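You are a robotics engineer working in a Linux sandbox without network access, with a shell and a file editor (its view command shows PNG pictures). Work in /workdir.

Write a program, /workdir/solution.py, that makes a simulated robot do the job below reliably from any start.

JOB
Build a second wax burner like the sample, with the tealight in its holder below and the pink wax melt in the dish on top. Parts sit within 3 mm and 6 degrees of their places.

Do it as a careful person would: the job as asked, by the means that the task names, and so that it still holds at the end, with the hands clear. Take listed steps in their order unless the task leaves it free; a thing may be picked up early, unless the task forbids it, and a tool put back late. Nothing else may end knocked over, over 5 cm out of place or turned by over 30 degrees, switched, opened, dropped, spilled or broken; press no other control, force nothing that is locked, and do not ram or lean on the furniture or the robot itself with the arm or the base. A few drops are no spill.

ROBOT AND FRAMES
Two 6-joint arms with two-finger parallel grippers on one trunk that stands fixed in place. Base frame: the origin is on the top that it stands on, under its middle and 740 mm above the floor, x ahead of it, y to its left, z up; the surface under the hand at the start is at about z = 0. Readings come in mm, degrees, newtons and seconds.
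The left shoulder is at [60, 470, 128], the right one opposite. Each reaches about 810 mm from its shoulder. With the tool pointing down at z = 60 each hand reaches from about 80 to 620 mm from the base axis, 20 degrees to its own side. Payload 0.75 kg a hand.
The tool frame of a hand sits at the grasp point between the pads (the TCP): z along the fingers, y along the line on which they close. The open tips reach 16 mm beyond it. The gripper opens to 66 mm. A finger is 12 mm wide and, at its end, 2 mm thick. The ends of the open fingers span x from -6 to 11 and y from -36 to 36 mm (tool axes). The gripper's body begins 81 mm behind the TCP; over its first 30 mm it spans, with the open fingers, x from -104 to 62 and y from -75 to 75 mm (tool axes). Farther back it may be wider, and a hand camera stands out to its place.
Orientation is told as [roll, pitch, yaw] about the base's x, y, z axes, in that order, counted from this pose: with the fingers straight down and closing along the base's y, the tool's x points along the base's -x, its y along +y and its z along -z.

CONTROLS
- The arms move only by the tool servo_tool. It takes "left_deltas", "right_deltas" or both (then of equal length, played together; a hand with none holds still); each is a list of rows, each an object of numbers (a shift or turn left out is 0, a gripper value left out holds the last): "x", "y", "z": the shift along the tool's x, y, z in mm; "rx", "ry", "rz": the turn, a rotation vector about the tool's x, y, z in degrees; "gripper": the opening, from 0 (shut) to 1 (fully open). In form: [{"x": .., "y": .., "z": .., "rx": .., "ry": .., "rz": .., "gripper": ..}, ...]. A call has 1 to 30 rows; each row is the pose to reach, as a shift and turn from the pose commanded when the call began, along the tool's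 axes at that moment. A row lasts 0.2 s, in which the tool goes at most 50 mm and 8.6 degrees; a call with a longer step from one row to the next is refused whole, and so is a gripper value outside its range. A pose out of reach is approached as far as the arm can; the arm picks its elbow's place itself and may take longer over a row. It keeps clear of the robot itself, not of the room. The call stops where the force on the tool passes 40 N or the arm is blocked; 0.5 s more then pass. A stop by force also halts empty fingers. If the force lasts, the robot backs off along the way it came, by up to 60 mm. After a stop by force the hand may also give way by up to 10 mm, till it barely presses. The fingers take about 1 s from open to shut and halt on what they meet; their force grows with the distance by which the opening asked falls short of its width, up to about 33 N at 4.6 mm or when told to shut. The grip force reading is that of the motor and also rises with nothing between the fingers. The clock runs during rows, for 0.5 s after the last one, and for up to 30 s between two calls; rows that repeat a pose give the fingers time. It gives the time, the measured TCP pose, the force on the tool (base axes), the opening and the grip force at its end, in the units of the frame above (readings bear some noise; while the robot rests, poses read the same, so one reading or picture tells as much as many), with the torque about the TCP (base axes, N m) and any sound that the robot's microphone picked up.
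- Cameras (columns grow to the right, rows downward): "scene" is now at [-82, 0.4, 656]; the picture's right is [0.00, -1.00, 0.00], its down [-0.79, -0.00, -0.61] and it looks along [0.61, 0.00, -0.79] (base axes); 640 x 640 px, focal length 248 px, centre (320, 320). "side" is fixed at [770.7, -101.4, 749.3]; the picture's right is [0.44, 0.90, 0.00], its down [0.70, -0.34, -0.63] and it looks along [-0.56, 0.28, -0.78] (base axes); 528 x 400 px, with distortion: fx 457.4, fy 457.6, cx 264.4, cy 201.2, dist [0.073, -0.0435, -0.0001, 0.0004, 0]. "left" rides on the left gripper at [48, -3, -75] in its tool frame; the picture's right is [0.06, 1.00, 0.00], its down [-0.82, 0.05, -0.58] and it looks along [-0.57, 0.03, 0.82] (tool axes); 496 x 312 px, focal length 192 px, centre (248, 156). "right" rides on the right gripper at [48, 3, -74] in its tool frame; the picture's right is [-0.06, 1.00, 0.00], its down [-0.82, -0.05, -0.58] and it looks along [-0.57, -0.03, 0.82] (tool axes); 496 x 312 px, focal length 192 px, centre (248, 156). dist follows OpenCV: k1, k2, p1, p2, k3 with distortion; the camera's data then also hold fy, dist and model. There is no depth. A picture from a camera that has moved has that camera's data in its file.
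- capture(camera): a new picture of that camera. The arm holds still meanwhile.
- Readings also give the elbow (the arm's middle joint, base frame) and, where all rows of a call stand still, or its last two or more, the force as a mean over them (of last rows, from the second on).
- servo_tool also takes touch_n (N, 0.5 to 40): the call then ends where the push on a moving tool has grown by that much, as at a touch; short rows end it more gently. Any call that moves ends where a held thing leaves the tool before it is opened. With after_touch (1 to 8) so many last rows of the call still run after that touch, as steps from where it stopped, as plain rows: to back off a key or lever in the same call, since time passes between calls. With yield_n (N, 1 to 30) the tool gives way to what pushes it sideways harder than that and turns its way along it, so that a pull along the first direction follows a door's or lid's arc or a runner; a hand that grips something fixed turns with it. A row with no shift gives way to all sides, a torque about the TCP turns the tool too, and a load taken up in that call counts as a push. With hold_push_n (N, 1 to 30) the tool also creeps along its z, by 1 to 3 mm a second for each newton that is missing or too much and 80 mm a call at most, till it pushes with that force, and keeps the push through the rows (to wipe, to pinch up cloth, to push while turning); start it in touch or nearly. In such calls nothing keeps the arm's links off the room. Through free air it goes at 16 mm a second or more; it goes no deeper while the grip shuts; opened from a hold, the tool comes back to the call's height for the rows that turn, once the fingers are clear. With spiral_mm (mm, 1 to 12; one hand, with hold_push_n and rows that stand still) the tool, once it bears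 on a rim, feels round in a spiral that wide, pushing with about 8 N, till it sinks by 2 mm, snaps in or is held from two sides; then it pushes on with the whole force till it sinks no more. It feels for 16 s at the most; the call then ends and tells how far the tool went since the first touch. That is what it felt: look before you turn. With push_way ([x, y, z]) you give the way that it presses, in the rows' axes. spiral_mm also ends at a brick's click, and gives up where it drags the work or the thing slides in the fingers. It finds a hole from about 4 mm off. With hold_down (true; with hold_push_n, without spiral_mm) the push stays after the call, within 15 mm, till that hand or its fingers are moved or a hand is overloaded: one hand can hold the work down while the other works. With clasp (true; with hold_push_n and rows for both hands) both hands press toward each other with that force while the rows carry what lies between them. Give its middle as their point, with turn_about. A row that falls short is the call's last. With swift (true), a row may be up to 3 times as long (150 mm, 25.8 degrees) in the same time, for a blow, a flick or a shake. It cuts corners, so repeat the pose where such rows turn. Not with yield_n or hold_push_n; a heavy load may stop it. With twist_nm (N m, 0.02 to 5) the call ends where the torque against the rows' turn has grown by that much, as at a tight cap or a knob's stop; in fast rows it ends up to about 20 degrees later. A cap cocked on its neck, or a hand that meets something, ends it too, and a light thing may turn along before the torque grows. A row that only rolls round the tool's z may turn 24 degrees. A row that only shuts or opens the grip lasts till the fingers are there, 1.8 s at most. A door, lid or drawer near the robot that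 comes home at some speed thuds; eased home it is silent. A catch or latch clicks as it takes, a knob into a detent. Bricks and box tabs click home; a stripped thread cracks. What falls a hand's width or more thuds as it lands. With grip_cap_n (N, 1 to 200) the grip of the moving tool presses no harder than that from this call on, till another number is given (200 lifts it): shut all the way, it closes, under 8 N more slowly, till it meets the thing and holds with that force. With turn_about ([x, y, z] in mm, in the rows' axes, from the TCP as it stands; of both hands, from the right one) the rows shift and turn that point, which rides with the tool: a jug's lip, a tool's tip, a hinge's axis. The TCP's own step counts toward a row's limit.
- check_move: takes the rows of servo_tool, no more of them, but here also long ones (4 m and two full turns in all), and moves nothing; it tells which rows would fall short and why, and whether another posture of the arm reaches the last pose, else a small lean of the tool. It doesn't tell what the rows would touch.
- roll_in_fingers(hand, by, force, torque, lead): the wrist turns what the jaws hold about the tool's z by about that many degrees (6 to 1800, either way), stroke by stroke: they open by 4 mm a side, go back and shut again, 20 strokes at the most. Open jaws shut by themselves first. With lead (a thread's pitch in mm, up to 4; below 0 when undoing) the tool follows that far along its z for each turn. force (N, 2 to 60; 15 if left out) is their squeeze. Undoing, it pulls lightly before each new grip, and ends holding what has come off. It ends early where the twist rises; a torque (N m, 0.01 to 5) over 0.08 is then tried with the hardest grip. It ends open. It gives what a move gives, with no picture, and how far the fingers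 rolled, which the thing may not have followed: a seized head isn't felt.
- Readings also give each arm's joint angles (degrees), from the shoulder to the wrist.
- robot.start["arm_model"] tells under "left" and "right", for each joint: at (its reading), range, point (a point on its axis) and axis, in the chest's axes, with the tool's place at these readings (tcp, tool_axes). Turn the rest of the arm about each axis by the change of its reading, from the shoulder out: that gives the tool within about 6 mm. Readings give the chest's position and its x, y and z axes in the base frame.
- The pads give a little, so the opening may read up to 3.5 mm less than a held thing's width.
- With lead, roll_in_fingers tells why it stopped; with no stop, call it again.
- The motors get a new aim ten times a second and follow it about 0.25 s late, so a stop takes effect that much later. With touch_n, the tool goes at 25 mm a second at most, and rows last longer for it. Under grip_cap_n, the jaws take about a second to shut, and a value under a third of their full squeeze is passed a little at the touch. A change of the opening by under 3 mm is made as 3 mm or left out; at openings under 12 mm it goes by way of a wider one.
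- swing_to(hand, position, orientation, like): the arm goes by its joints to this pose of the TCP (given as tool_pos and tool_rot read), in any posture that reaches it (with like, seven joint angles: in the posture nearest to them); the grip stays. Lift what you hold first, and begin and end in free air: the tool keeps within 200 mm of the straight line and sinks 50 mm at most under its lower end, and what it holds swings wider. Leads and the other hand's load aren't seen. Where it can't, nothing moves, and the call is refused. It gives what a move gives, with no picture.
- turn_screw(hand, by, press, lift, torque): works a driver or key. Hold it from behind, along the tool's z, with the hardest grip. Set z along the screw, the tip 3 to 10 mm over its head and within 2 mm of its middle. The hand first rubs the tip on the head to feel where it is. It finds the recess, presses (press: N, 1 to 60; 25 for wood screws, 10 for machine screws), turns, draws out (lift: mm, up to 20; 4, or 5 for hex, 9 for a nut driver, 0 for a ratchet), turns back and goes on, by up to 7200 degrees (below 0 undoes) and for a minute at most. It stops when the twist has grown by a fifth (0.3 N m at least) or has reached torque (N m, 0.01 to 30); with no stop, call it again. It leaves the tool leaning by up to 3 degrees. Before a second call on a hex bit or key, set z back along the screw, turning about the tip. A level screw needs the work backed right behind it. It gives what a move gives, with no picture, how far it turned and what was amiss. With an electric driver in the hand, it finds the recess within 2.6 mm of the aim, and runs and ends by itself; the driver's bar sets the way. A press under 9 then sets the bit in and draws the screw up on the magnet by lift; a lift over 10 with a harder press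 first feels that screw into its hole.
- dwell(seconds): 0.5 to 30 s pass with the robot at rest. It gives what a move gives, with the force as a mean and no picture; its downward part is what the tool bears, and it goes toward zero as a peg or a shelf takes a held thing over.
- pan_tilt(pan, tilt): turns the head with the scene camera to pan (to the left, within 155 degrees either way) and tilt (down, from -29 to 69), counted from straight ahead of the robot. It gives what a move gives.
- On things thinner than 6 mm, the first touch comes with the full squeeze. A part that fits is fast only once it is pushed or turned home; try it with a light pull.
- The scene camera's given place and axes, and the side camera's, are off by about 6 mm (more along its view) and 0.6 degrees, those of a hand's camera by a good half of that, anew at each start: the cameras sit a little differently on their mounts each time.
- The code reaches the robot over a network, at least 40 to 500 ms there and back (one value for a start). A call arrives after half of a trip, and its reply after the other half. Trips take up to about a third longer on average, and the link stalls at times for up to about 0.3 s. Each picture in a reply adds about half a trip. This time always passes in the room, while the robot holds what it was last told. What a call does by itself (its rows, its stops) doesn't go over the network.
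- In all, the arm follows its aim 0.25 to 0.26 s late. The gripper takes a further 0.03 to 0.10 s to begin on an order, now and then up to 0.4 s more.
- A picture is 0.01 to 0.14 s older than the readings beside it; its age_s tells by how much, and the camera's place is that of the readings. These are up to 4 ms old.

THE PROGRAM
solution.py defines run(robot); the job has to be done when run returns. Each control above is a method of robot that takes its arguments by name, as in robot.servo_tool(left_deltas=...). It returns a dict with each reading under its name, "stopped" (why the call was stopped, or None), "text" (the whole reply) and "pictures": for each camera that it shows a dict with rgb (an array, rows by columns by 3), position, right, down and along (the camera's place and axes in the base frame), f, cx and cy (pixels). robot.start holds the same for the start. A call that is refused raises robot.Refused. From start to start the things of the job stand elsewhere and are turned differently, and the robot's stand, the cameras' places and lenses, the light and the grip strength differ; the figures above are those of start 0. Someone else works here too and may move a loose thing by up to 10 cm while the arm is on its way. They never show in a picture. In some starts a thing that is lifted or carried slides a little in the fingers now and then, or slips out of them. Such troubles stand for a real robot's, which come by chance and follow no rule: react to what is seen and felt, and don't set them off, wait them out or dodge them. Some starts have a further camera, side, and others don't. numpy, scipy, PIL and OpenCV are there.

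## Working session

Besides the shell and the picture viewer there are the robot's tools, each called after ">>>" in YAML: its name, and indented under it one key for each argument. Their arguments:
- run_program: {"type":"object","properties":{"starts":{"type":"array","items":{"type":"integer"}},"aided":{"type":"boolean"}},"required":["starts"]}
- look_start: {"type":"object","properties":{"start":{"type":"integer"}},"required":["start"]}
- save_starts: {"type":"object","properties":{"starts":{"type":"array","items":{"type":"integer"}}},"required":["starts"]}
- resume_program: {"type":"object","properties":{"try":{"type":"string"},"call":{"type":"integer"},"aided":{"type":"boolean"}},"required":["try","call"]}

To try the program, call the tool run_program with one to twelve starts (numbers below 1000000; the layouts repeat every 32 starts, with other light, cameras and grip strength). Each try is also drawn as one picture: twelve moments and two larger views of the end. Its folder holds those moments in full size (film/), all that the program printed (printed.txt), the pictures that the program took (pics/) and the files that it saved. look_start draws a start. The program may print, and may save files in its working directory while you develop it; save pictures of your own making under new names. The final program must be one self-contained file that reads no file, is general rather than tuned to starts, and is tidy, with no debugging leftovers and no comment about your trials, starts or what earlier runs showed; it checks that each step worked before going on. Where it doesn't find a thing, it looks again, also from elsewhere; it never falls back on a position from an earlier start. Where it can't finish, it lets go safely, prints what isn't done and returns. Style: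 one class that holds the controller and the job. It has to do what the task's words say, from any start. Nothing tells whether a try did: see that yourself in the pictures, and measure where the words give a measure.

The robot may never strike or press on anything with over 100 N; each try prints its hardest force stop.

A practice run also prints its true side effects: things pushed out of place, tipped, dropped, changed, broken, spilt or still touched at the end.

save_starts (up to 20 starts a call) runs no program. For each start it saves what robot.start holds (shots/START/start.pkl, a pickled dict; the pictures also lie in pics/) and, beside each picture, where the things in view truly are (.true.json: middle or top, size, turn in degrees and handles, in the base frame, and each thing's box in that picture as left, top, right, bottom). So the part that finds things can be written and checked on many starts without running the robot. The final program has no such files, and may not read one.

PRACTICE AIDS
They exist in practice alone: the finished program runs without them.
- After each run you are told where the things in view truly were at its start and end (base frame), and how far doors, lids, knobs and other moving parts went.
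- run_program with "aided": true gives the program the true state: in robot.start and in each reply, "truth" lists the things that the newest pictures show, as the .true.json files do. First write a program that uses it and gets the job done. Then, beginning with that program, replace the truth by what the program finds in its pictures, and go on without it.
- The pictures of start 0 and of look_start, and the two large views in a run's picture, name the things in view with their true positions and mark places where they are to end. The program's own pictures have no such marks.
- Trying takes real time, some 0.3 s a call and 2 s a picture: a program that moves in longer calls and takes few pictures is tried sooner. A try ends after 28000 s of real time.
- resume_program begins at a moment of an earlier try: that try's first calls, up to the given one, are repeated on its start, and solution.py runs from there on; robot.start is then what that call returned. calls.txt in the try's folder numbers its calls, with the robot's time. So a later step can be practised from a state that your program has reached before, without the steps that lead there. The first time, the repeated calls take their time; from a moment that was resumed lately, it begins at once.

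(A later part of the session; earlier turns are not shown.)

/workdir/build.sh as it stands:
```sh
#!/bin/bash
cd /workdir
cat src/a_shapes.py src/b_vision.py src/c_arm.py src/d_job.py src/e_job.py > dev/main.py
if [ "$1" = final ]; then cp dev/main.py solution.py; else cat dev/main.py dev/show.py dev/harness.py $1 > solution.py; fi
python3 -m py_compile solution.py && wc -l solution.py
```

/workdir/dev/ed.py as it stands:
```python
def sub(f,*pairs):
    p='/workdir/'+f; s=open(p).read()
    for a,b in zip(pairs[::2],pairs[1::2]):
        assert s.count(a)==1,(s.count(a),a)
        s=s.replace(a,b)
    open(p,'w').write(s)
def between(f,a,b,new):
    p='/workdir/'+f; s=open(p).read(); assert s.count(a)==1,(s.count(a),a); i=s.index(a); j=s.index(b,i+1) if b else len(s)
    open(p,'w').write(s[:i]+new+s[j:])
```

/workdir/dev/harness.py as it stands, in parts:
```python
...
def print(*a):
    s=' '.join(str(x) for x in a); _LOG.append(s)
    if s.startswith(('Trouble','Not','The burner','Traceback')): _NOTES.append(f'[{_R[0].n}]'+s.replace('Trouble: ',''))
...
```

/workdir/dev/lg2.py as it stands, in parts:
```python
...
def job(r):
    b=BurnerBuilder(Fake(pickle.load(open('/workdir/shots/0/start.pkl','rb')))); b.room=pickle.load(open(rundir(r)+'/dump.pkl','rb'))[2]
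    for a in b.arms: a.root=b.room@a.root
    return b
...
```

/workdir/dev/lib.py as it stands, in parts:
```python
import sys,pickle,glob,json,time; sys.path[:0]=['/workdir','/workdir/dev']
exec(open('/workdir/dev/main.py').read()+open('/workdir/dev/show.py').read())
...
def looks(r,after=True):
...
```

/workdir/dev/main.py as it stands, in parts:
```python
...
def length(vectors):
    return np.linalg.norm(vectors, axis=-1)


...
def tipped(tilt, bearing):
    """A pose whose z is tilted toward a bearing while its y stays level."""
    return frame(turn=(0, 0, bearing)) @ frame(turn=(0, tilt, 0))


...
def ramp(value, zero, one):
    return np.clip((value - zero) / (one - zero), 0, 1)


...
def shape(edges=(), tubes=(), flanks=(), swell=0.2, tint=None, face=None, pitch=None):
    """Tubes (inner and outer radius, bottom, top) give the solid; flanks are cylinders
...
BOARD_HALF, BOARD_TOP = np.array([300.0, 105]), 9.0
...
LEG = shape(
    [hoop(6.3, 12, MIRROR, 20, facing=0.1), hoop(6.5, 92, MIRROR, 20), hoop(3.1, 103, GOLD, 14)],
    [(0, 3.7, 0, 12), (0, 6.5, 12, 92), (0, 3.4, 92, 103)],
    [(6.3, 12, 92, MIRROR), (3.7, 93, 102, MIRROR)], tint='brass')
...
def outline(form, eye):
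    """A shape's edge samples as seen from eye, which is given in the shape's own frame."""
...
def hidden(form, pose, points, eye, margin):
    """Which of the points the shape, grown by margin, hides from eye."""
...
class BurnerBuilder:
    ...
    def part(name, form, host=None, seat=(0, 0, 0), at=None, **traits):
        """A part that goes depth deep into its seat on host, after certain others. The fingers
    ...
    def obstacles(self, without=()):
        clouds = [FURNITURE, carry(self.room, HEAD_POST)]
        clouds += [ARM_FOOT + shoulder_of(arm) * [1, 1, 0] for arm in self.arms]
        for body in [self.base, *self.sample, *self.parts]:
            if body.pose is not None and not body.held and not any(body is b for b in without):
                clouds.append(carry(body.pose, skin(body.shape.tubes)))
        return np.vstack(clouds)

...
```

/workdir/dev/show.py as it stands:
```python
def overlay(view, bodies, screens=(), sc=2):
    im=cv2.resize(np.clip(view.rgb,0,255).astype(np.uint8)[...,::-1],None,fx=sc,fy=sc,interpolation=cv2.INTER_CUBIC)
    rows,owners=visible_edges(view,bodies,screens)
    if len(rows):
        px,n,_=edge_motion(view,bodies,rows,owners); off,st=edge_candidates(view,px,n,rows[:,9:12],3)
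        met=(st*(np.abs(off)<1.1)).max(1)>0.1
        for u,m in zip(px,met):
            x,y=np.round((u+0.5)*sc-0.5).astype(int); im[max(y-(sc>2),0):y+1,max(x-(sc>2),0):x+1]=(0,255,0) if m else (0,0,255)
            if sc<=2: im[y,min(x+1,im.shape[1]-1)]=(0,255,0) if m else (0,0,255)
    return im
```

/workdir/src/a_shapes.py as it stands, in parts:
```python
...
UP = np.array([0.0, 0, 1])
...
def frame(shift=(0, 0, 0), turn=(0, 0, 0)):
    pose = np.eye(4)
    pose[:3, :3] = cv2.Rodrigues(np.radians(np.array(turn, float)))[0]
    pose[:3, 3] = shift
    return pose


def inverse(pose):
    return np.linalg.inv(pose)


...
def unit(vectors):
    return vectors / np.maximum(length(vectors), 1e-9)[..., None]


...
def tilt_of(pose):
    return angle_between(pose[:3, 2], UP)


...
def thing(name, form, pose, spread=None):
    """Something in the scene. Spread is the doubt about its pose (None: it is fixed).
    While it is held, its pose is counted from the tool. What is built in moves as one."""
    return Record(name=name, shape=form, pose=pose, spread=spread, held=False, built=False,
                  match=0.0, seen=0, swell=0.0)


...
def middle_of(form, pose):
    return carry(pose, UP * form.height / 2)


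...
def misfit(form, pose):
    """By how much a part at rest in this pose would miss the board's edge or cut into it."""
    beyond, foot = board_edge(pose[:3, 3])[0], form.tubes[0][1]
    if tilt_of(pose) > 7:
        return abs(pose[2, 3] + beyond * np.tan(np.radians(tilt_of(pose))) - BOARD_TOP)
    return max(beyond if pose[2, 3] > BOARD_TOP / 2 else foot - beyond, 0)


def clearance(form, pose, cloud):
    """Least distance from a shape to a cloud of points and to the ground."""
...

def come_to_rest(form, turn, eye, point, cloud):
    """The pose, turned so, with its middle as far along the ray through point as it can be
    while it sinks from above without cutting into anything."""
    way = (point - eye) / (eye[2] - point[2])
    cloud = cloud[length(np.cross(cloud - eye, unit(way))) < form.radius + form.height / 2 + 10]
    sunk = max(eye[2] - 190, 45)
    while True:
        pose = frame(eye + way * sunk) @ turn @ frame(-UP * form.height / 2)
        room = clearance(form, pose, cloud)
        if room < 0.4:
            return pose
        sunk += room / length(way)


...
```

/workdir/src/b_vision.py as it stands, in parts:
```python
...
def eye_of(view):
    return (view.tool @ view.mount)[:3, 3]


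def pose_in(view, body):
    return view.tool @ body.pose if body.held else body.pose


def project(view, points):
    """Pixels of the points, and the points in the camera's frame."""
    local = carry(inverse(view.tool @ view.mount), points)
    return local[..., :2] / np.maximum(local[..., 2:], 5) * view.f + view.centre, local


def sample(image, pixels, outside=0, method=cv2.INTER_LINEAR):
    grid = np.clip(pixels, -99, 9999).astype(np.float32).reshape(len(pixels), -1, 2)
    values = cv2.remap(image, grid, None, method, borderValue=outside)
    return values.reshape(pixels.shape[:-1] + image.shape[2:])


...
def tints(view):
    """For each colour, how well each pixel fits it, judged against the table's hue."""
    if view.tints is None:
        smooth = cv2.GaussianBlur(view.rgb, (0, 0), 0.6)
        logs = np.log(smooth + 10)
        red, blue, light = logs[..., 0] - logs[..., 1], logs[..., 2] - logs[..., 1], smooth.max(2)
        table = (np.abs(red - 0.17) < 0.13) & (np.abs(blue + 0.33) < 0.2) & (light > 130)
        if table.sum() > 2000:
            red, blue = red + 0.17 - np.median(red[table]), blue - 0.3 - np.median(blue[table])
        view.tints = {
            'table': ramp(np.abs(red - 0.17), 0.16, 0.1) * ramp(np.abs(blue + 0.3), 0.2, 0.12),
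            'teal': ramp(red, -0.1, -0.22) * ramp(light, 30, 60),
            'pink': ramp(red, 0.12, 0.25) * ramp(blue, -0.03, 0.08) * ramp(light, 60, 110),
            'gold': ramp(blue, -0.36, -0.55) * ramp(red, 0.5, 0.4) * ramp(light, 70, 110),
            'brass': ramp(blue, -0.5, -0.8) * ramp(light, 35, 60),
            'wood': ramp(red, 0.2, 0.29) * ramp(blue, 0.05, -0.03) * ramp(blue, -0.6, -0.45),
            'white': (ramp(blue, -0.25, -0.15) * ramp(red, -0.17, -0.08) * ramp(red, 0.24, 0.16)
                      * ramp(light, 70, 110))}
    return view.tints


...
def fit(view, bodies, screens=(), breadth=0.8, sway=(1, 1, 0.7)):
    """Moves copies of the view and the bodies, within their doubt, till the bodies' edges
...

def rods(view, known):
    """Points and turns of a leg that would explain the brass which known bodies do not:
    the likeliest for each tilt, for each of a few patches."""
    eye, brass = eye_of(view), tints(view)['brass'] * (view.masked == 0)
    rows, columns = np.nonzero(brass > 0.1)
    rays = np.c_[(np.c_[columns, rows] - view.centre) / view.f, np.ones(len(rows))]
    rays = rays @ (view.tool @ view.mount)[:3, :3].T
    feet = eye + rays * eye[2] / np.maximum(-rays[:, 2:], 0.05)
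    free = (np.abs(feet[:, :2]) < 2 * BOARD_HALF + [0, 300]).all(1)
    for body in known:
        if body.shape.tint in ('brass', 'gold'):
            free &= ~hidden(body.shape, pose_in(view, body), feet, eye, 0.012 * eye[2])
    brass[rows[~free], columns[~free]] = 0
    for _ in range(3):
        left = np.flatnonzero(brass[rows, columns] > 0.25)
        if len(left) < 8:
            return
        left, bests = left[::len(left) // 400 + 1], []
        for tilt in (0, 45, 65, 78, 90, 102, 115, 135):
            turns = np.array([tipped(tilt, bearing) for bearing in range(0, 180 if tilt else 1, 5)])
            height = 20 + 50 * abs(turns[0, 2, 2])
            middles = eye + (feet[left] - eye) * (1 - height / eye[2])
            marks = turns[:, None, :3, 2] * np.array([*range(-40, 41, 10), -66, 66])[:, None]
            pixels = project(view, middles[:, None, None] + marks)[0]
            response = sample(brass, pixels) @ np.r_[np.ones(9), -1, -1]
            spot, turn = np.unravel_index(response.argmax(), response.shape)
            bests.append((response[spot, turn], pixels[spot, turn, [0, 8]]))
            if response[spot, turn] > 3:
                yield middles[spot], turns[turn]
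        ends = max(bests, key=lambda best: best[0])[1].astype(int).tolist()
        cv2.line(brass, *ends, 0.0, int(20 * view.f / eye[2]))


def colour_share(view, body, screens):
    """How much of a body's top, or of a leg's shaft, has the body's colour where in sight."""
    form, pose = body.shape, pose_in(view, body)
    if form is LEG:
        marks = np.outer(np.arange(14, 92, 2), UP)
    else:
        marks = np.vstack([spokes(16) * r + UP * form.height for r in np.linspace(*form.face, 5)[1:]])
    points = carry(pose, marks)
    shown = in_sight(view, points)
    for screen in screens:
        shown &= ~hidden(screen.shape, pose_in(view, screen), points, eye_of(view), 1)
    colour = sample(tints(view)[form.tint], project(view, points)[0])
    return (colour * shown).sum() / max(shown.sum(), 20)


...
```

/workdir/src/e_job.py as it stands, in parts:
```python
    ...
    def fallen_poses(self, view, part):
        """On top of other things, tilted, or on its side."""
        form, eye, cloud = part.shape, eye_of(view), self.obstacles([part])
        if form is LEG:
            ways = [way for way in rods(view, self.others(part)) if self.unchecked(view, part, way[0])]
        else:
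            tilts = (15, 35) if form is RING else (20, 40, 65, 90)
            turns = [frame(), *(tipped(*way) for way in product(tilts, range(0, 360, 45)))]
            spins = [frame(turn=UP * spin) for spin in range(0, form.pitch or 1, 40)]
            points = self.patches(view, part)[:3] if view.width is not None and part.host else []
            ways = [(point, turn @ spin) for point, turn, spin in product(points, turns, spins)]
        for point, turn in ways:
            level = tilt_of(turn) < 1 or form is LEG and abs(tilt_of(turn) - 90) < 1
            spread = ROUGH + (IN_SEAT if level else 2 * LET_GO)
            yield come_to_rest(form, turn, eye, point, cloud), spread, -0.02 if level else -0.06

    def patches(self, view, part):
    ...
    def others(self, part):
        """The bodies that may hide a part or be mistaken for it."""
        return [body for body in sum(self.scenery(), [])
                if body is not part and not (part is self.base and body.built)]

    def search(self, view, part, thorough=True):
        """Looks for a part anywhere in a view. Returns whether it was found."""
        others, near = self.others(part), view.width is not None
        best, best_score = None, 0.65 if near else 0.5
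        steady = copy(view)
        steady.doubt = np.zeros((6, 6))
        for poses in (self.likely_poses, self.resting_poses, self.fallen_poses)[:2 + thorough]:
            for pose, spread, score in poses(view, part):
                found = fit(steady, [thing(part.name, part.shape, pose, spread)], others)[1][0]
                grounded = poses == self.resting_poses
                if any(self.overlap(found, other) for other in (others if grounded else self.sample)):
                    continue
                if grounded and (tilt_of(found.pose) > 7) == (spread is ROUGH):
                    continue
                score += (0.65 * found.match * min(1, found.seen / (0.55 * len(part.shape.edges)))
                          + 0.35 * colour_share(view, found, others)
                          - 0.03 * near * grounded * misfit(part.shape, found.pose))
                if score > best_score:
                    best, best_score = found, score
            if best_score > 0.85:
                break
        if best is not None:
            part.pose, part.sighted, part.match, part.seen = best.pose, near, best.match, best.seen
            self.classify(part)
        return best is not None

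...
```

View /workdir/pics/z.png

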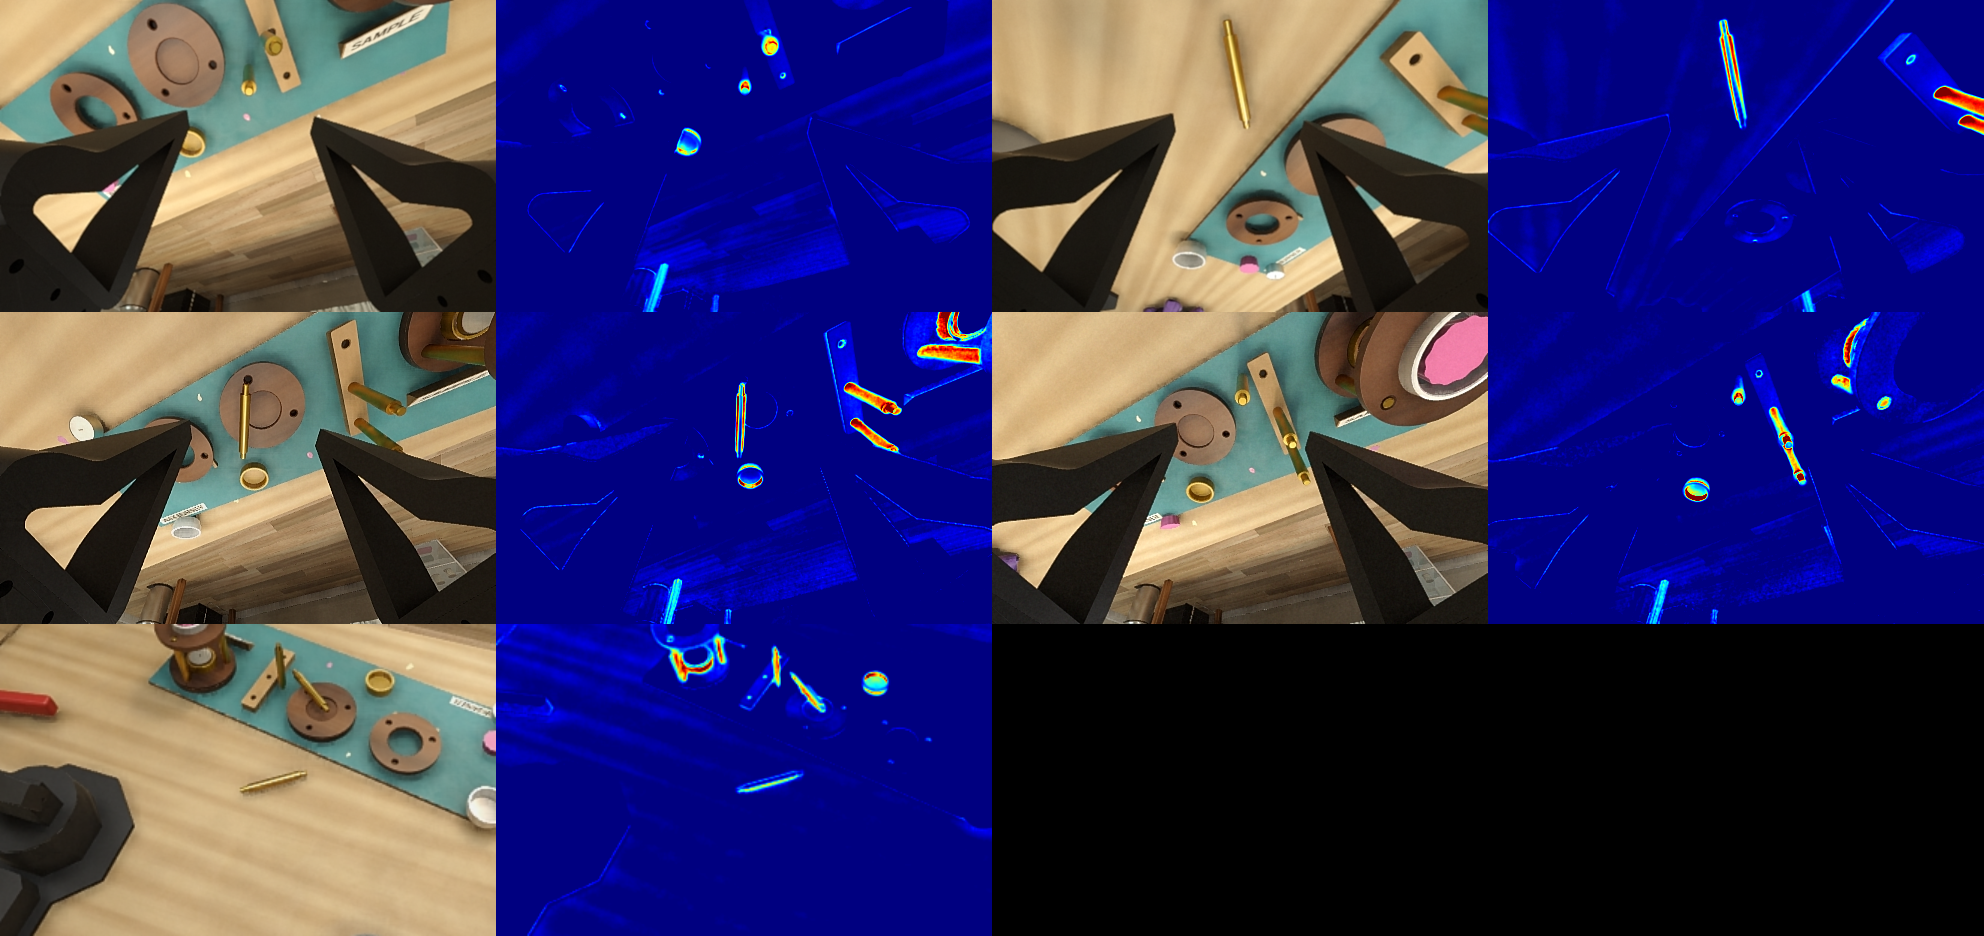

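```bash
cd /workdir && python3 - <<'E'
import sys; sys.path.insert(0,'/workdir/dev')
from ed import *
sub('src/b_vision.py',
"""            'brass': ramp(blue, -0.5, -0.8) * ramp(light, 35, 60),
""","""            'brass': cv2.morphologyEx(brass, cv2.MORPH_CLOSE, np.ones((7, 7))),
""",
"""        view.tints = {
""","""        brass = ramp(blue, -0.52, -0.75) * ramp(red + 0.45 * blue, 0.15, 0.05) * ramp(light, 35, 60)
        view.tints = {
""",
"""    free = (np.abs(feet[:, :2]) < 2 * BOARD_HALF + [0, 300]).all(1)
""","""    free = (np.abs(feet[:, :2]) < BOARD_HALF + [160, 320]).all(1) & (length(feet - eye) < 2 * eye[2])
""",
"response[spot, turn] > 3:","response[spot, turn] > (3 if tilt else 1.5):",
"""    return (colour * shown).sum() / max(shown.sum(), 20)""","""    return min((colour * shown).sum() / max(shown.sum(), 20) * (2 if form is LEG else 1), 1)""")
sub('src/e_job.py',"if best_score > 0.85:","if best_score > (0.96 if part.shape is LEG else 0.85):",
"""                score += (0.65 * found.match * min(1, found.seen / (0.55 * len(part.shape.edges)))
""","""                score += (0.65 * found.match * min(1, found.seen / (0.55 * samples))
""",
"""        steady = copy(view)
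        steady.doubt = np.zeros((6, 6))
        for poses""","""        samples = len(outline(part.shape, np.full(3, 200)))
        steady = copy(view)
        steady.doubt = np.zeros((6, 6))
        for poses""")
E
./build.sh; cd dev; python3 lg2.py
```

```text
1728 solution.py
014_start0 29 True err [ 3.8  5.5 -0.5] tilt 90 m 0.76/88 sp [0.8 0.8 0.  0. ] 0.5s
014_start0 44 True err [0.8 0.2 1.1] tilt 0 m 0.99/94 sp [1.2 1.2 0.3 0.3] 0.3s plan 4 left 0 None 0s
014_start0 46 True err [0.8 0.3 1. ] tilt 0 m 1.00/96 sp [1.2 1.2 0.3 0.3] 0.3s plan 4 left 0 None 0s
014_start0 63 False  0.2s
014_start0 65 False  0.2s
  head True [ 77.8 -17.2  60.5] tilt 0 m 0.98
  head True [125.8 -16.7  33.1] tilt 90 m 0.94
  head True [-71.5 340.1   6.5] tilt 90 m 0.95
014_start1 28 True err [-7.4 -6.6 -0.5] tilt 90 m 1.00/33 sp [0.8 0.8 0.  0. ] 0.3s
014_start1 30 True err [ 0.6  0.4 -2.5] tilt 106 m 0.91/89 sp [2.  2.  1.5 2.5] 0.6s plan 36 left 62 None 1s
014_start1 49 True err [ 0.2  0.1 -0.5] tilt 0 m 1.00/97 sp [0.8 0.8 0.  0. ] 0.2s plan 4 left 0 None 0s
014_start1 69 True err [-2.1  4.   8.9] tilt 116 m 0.94/80 sp [2.  2.  1.5 2.5] 0.6s
014_start1 71 True err [ 1.3  4.9 12.9] tilt 109 m 0.90/86 sp [2.  2.  1.5 2.5] 0.6s
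  head True [84.1 18.  60.5] tilt 0 m 0.92
  head True [-14.8  54.7  61.8] tilt 41 m 0.97
  head True [15.4 56.4 95.8] tilt 73 m 0.91
014_start3 27 True err [ 0.2  1.3 -0.5] tilt 0 m 0.99/97 sp [0.8 0.8 0.  0. ] 0.3s plan 3 left 0 None 0s
014_start3 44 True err [-1.8 -3.4  0.5] tilt 30 m 0.67/96 sp [2.  2.  1.5 2.5] 0.3s plan 3 left 0 None 0s
014_start3 61 True err [ 0.1  1.5 -0.5] tilt 0 m 1.00/97 sp [0.8 0.8 0.  0. ] 0.5s plan 15 left -12 None 0s
  head True [85.3 72.5 60.5] tilt 0 m 0.97
  head True [ 81.8 -12.3  60.5] tilt 0 m 0.93
  head True [ 27.1 -26.8  35.2] tilt 70 m 0.94
014_start8 26 True err [2.7 2.5 5.9] tilt 76 m 0.98/97 sp [2.  2.  1.5 2.5] 0.6s
014_start8 28 True err [ 6.2  9.2 28.4] tilt 135 m 0.94/84 sp [2.  2.  1.5 2.5] 0.6s
014_start8 30 True err [ 5.3  8.4 16.5] tilt 97 m 0.90/77 sp [2.  2.  1.5 2.5] 0.7s
014_start8 47 True err [ 0.3 -0.6 -0.5] tilt 0 m 0.99/97 sp [0.8 0.8 0.  0. ] 0.5s plan 3 left 0 None 0s
014_start8 65 True err [-88.8  30.7 -19.9] tilt 101 m 0.99/73 sp [2.  2.  1.5 2.5] 0.6s
  head True [61.8  0.9 60.5] tilt 0 m 0.97
  head True [90.5 14.8 60.5] tilt 0 m 0.89
  head True [-18.4  91.5  61.1] tilt 50 m 0.85
```

```bash
cd /workdir && python3 - <<'E'
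import sys; sys.path.insert(0,'/workdir/dev')
from ed import *
sub('src/b_vision.py',
"""            marks = turns[:, None, :3, 2] * np.array([*range(-40, 41, 10), -66, 66])[:, None]
""","""            marks = turns[:, None, :3, 2] * np.arange(-63, 64, 6)[:, None]
""",
"np.r_[np.ones(9), -1, -1]","np.r_[-1, -1, np.ones(18), -1, -1]",
"pixels[spot, turn, [0, 8]]","pixels[spot, turn, [2, -3]]",
"(3 if tilt else 1.5)","(6 if tilt else 2)")
sub('src/a_shapes.py',"def come_to_rest(","""def unrest(form, pose, cloud):
    \"\"\"By how much a part in this pose cuts into things, hovers, or is free to topple.\"\"\"
    middle, hinge = frame(middle_of(form, pose)), unit(np.cross(UP, pose[:3, 2]))
    rocked = [middle @ frame(turn=hinge * side) @ inverse(middle) @ pose for side in (-6, 6)]
    return (max(-clearance(form, pose, cloud) - 2, 0)
            + max(*(clearance(form, pose, cloud) - 1 for pose in rocked), 0))


def come_to_rest(""")
sub('src/e_job.py',"""                          + 0.35 * colour_share(view, found, others)
                          - 0.03 * near * grounded * misfit(part.shape, found.pose))
""","""                          + 0.35 * colour_share(view, found, others))
                if grounded:
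                    score -= 0.03 * near * misfit(part.shape, found.pose)
                elif score > best_score and poses == self.fallen_poses:
                    score -= 0.04 * unrest(part.shape, found.pose, self.obstacles([part]))
""")
E
./build.sh; cd dev; python3 lg2.py | cut -c1-120;  cat > lg4.py <<'E'
from lg2 import *
r,n=sys.argv[1],int(sys.argv[2]); v,B=looks(r)[n]; b=job(r); p=b.parts[2]; b.parts[0].pose=frame((-60,-63,9)); p.pose=None; p.sighted=False; O=b.others(p); v.doubt*=0
np.set_printoptions(precision=1)
for pose,sp,bias in b.fallen_poses(v,p):
    f=fit(v,[thing('l',LEG,pose,sp)],O)[1][0]; print(middle_of(LEG,pose),round(tilt_of(pose)),'->',middle_of(LEG,f.pose),round(tilt_of(f.pose)),f'{f.match:.2f}/{f.seen} col {colour_share(v,f,O):.2f} un {unrest(LEG,f.pose,b.obstacles([p])):.1f}')
E
python3 lg4.py 014_start8 30
```

```text
1739 solution.py
014_start0 29 True err [ 3.8  5.  -0.5] tilt 90 m 0.86/88 sp [0.8 0.8 0.  0. ] 0.3s
014_start0 44 True err [0.8 0.1 0.7] tilt 0 m 0.99/94 sp [1.2 1.2 0.3 0.3] 0.3s plan 5 left 0 None 0s
014_start0 46 True err [0.8 0.3 1.1] tilt 0 m 1.00/96 sp [1.2 1.2 0.3 0.3] 0.3s plan 4 left 0 None 0s
014_start0 63 False  0.2s
014_start0 65 False  0.2s
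  head True [ 78.  -17.5  60.5] tilt 0 m 0.96
  head True [125.8 -16.7  33.1] tilt 90 m 0.94
  head True [-71.8 340.    5.9] tilt 86 m 0.95
014_start1 28 True err [-7.3 -6.5 -0.5] tilt 90 m 0.94/33 sp [0.8 0.8 0.  0. ] 0.3s
014_start1 30 True err [ 0.3  0.  -0.5] tilt 90 m 0.91/94 sp [0.8 0.8 0.  0. ] 0.4s plan 76 left 62 None 0s
014_start1 49 True err [ 0.2  0.1 -0.5] tilt 0 m 1.00/97 sp [0.8 0.8 0.  0. ] 0.2s plan 4 left 0 None 0s
014_start1 69 True err [-7.3 10.  21.5] tilt 137 m 0.91/80 sp [2.  2.  1.5 2.5] 0.6s
014_start1 71 True err [-8.5 12.1 18.9] tilt 136 m 0.85/73 sp [2.  2.  1.5 2.5] 0.6s
  head True [84.2 17.7 60.5] tilt 0 m 0.92
  head True [35.3 13.2 33.7] tilt 90 m 0.91
  head True [  8.4 177.8   6.5] tilt 90 m 0.95
014_start3 27 True err [ -9.7 -14.3  -0.5] tilt 0 m 0.64/96 sp [0.8 0.8 0.  0. ] 0.2s
014_start3 44 True err [-0.2  1.7  1.3] tilt 0 m 0.99/96 sp [1.2 1.2 0.3 0.3] 0.3s plan 1 left 0 None 0s
014_start3 61 False  0.3s
  head True [ 21.  -15.7  33.8] tilt 90 m 0.88
  head True [ 83.7 -15.1  60.5] tilt 0 m 0.87
  head True [105.6  48.3  33.1] tilt 90 m 0.92
014_start8 26 True err [ 1.  -0.6  0.7] tilt 90 m 0.97/98 sp [2.  2.  1.5 2.5] 0.4s plan 52 left 52 None 1s
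014_start8 28 True err [ 0.8 -1.   0.8] tilt 90 m 0.96/98 sp [2.  2.  1.5 2.5] 0.4s plan 51 left 52 None 1s
014_start8 30 True err [ 1.2 -0.1  0.6] tilt 90 m 0.96/94 sp [2.  2.  1.5 2.5] 0.6s plan 52 left 52 None 1s
014_start8 47 True err [ 0.3 -0.6 -0.5] tilt 0 m 0.99/97 sp [0.8 0.8 0.  0. ] 0.3s plan 3 left 0 None 0s
014_start8 65 False  0.2s
  head True [52.6 16.4 78.7] tilt 0 m 0.97
  head True [90.4 14.9 60.5] tilt 0 m 0.89
  head True [-24.1  44.1  33.6] tilt 90 m 0.86
[-30.8  38.   78.8] 0 -> [-28.8  35.9  78.6] 1 0.55/94 col 1.00 un 0.0
[-40.4  10.7  48.2] 45 -> [-40.9  12.1  42.4] 44 0.80/96 col 1.00 un 4.0
[-30.4  37.8  49.5] 65 -> [-28.8  33.5  39.6] 75 0.89/98 col 1.00 un 0.8
[-27.5  33.9  41.4] 78 -> [-28.8  32.9  34.1] 90 0.96/94 col 1.00 un 0.0
[-26.7  33.1  33.5] 90 -> [-28.8  32.9  33.6] 90 0.96/94 col 1.00 un 0.0
[-24.7  42.   40.6] 102 -> [-27.9  34.3  32.4] 107 0.94/67 col 1.00 un 3.8
[-26.4  40.9  49.9] 115 -> [-25.6  39.4  43.7] 118 0.89/73 col 1.00 un 0.7
[-19.9  52.5  65.1] 135 -> [-25.8  41.2  62.4] 131 0.73/86 col 1.00 un 2.8
[-23.7  37.5  78.7] 0 -> [-29.8  33.6  78.6] 0 0.59/94 col 1.00 un 0.0
[-30.8  22.5  58.2] 45 -> [-36.2  20.8  48.4] 49 0.75/97 col 1.00 un 0.4
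[-30.4  21.8  45.4] 65 -> [-32.7  26.4  38.1] 68 0.85/98 col 1.00 un 3.6
[-31.5  18.5  38.1] 78 -> [-33.8  23.4  30.7] 81 0.81/98 col 1.00 un 3.8
[-23.2  32.3  33.5] 90 -> [-28.8  32.9  33.6] 90 0.96/94 col 1.00 un 0.0
[-28.7  22.9  40.3] 102 -> [-29.2  33.1  44.7] 98 0.91/89 col 1.00 un 8.9
[-28.8  24.2  51.3] 115 -> [-33.8  25.6  57.5] 108 0.74/89 col 1.00 un 12.7
[-25.3  33.9  66. ] 135 -> [-30.7  32.6  68.9] 128 0.72/86 col 1.00 un 8.4
[-10.7  61.2  78.5] 0 -> [-9.5 63.8 78.5] 0 0.25/40 col 1.00 un 0.0
```

```bash
cd /workdir && python3 - <<'E'
import sys; sys.path.insert(0,'/workdir/dev')
from ed import *
between('src/b_vision.py','def rods(','def colour_share','''def rods(view, known):
    """Middles and turns of a leg that would explain the brass which known bodies do not:
    for each of the largest patches, standing, and the likeliest for several tilts."""
    eye, brass = eye_of(view), tints(view)['brass'] * (view.masked == 0)
    rows, columns = np.nonzero(brass > 0.25)
    rays = np.c_[(np.c_[columns, rows] - view.centre) / view.f, np.ones(len(rows))]
    rays = rays @ (view.tool @ view.mount)[:3, :3].T
    feet = eye + rays * eye[2] / np.maximum(-rays[:, 2:], 0.05)
    far = length(feet - eye)
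    free = (np.abs(feet[:, :2]) < BOARD_HALF + [160, 320]).all(1) & (far < 2 * eye[2])
    for body in known:
        if body.shape.tint in ('brass', 'gold'):
            free &= ~hidden(body.shape, pose_in(view, body), feet, eye, 0.012 * eye[2])
    brass[rows[~free], columns[~free]] = 0
    labels = cv2.connectedComponents((brass > 0.25).astype(np.uint8))[1][rows, columns]
    sizes = np.bincount(labels, free, 1)
    for label in np.argsort(-sizes)[:min((sizes > 12).sum(), 4)]:
        patch = np.flatnonzero(labels == label)
        top = feet[patch[far[patch] >= np.quantile(far[patch], 0.85)]].mean(0)
        yield eye + (top - eye) * (1 - (BOARD_TOP + LEG.height) / eye[2]) - UP * LEG.height / 2, frame()
        for tilt in (45, 65, 78, 90, 102, 115, 135):
            turns = np.array([tipped(tilt, bearing) for bearing in range(0, 180, 5)])
            height = 20 + 50 * abs(turns[0, 2, 2])
            middles = eye + (feet[patch[::len(patch) // 300 + 1]] - eye) * (1 - height / eye[2])
            marks = turns[:, None, :3, 2] * np.arange(-63, 64, 6)[:, None]
            pixels = project(view, middles[:, None, None] + marks)[0]
            response = sample(brass, pixels) @ np.r_[-1, -1, np.ones(18), -1, -1]
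            spot, turn = np.unravel_index(response.argmax(), response.shape)
            if response[spot, turn] > 6:
                for shift in (0, 8, -8) if tilt == 90 else (0,):
                    yield middles[spot] + shift * turns[turn, :3, 2], turns[turn]


''')
sub('src/e_job.py',"""            yield come_to_rest(form, turn, eye, point, cloud), spread, -0.02 if level else -0.06
""","""            yield come_to_rest(form, turn, eye, point, cloud), spread, -0.02 if level else -0.08
""")
E
./build.sh; cd dev; python3 lg2.py | cut -c1-120
```

```text
1739 solution.py
014_start0 29 True err [ 3.8  5.  -0.5] tilt 90 m 0.86/88 sp [0.8 0.8 0.  0. ] 0.3s
014_start0 44 True err [0.7 0.1 0.7] tilt 0 m 0.99/94 sp [1.2 1.2 0.3 0.3] 0.3s plan 5 left 0 None 0s
014_start0 46 True err [0.8 0.3 1.1] tilt 0 m 1.00/96 sp [1.2 1.2 0.3 0.3] 0.3s plan 4 left 0 None 0s
014_start0 63 True err [-0.1  0.4 -0.5] tilt 0 m 0.99/96 sp [0.8 0.8 0.  0. ] 0.3s plan 3 left 0 None 0s
014_start0 65 True err [-0.   0.3 -0.5] tilt 0 m 1.00/96 sp [0.8 0.8 0.  0. ] 0.2s plan 3 left 0 None 0s
  head True [126.  -16.9  32.9] tilt 90 m 0.94
  head True [-71.7 340.1   6.5] tilt 90 m 0.95
  head True [ 87.3 -33.5  32.9] tilt 90 m 0.88
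014_start1 28 False  0.3s
014_start1 30 True err [ 0.3  0.1 -0.5] tilt 90 m 0.91/98 sp [0.8 0.8 0.  0. ] 0.3s plan 76 left 62 None 0s
014_start1 49 True err [ 0.2  0.1 -0.5] tilt 0 m 1.00/97 sp [0.8 0.8 0.  0. ] 0.2s plan 4 left 0 None 0s
014_start1 69 True err [-8.1 10.6 20.8] tilt 138 m 0.89/72 sp [2.  2.  1.5 2.5] 0.4s
014_start1 71 True err [-4.1 11.7 24.2] tilt 133 m 0.80/83 sp [2.  2.  1.5 2.5] 0.5s
  head True [37.  12.5 33.7] tilt 90 m 0.92
  head True [83.6 18.6 60.5] tilt 0 m 0.92
  head True [  3.  173.1   6.5] tilt 90 m 0.86
014_start3 27 True err [ 0.3  1.4 -0.5] tilt 0 m 1.00/97 sp [0.8 0.8 0.  0. ] 0.2s plan 3 left 0 None 0s
014_start3 44 True err [0.1 2.4 4.5] tilt 0 m 0.99/96 sp [1.2 1.2 0.3 0.3] 0.2s plan 1 left 0 None 0s
014_start3 61 True err [ 0.1  1.6 -0.5] tilt 0 m 1.00/97 sp [0.8 0.8 0.  0. ] 0.2s plan 20 left -12 None 0s
  head True [85.1 72.6 60.5] tilt 0 m 0.98
  head True [ 1.8 19.4 73.7] tilt 0 m 0.98
  head True [75.6 -3.  60.5] tilt 0 m 0.83
014_start8 26 True err [ 1.  -0.6  0.7] tilt 90 m 0.97/98 sp [2.  2.  1.5 2.5] 0.5s plan 52 left 52 None 1s
014_start8 28 True err [ 0.8 -0.9  0.8] tilt 90 m 0.97/98 sp [2.  2.  1.5 2.5] 0.4s plan 51 left 52 None 1s
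014_start8 30 True err [ 1.2 -0.1  0.6] tilt 90 m 0.96/94 sp [2.  2.  1.5 2.5] 0.4s plan 52 left 52 None 1s
014_start8 47 True err [ 0.3 -0.6 -0.5] tilt 0 m 1.00/97 sp [0.8 0.8 0.  0. ] 0.2s plan 3 left 0 None 0s
014_start8 65 True err [ 0.4 -1.4 -0.5] tilt 0 m 1.00/97 sp [0.8 0.8 0.  0. ] 0.2s plan 11 left 0 None 0s
  head True [109.3 -12.3  32.9] tilt 90 m 0.83
  head True [53.3 15.3 76.9] tilt 0 m 0.97
  head True [-24.1  44.1  33.6] tilt 90 m 0.86
```

```bash
cd /workdir; ls; wc -l src/*.py dev/*.py; cat build.sh
```

```text
__pycache__
build.sh
dev
mont.py
pics
runs
shots
solution.py
src
src_v1
start0
summ.py
   303 src/a_shapes.py
   324 src/b_vision.py
   147 src/c_arm.py
   224 src/d_job.py
   645 src/e_job.py
    89 dev/ba.py
    47 dev/ba2.py
    13 dev/c1.py
     6 dev/crop.py
    18 dev/e1.py
     9 dev/ed.py
    55 dev/explib.py
    17 dev/f1.py
    22 dev/h1.py
    86 dev/harness.py
    19 dev/j1.py
    10 dev/j2.py
    19 dev/k1.py
    35 dev/k2.py
    35 dev/k3.py
    14 dev/lg.py
    34 dev/lg2.py
    12 dev/lg3.py
     5 dev/lg4.py
    29 dev/lib.py
    18 dev/m.py
  1643 dev/main.py
    45 dev/p1.py
    21 dev/p2.py
   114 dev/p3.py
    30 dev/pl.py
     5 dev/pl2.py
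    11 dev/pl3.py
    23 dev/r1.py
    17 dev/sh1.py
    10 dev/show.py
    12 dev/t1.py
    11 dev/t2.py
    15 dev/t3.py
    25 dev/t4.py
    15 dev/t5.py
    50 dev/t6.py
    43 dev/t7.py
    18 dev/t8.py
    12 dev/t9.py
     8 dev/truth.py
    21 dev/v1.py
    29 dev/v2.py
    43 dev/vis.py
    27 dev/x1.py
     8 dev/z.py
     7 dev/z1.py
  4498 total
#!/bin/bash
cd /workdir
cat src/a_shapes.py src/b_vision.py src/c_arm.py src/d_job.py src/e_job.py > dev/main.py
if [ "$1" = final ]; then cp dev/main.py solution.py; else cat dev/main.py dev/show.py dev/harness.py $1 > solution.py; fi
python3 -m py_compile solution.py && wc -l solution.py
```

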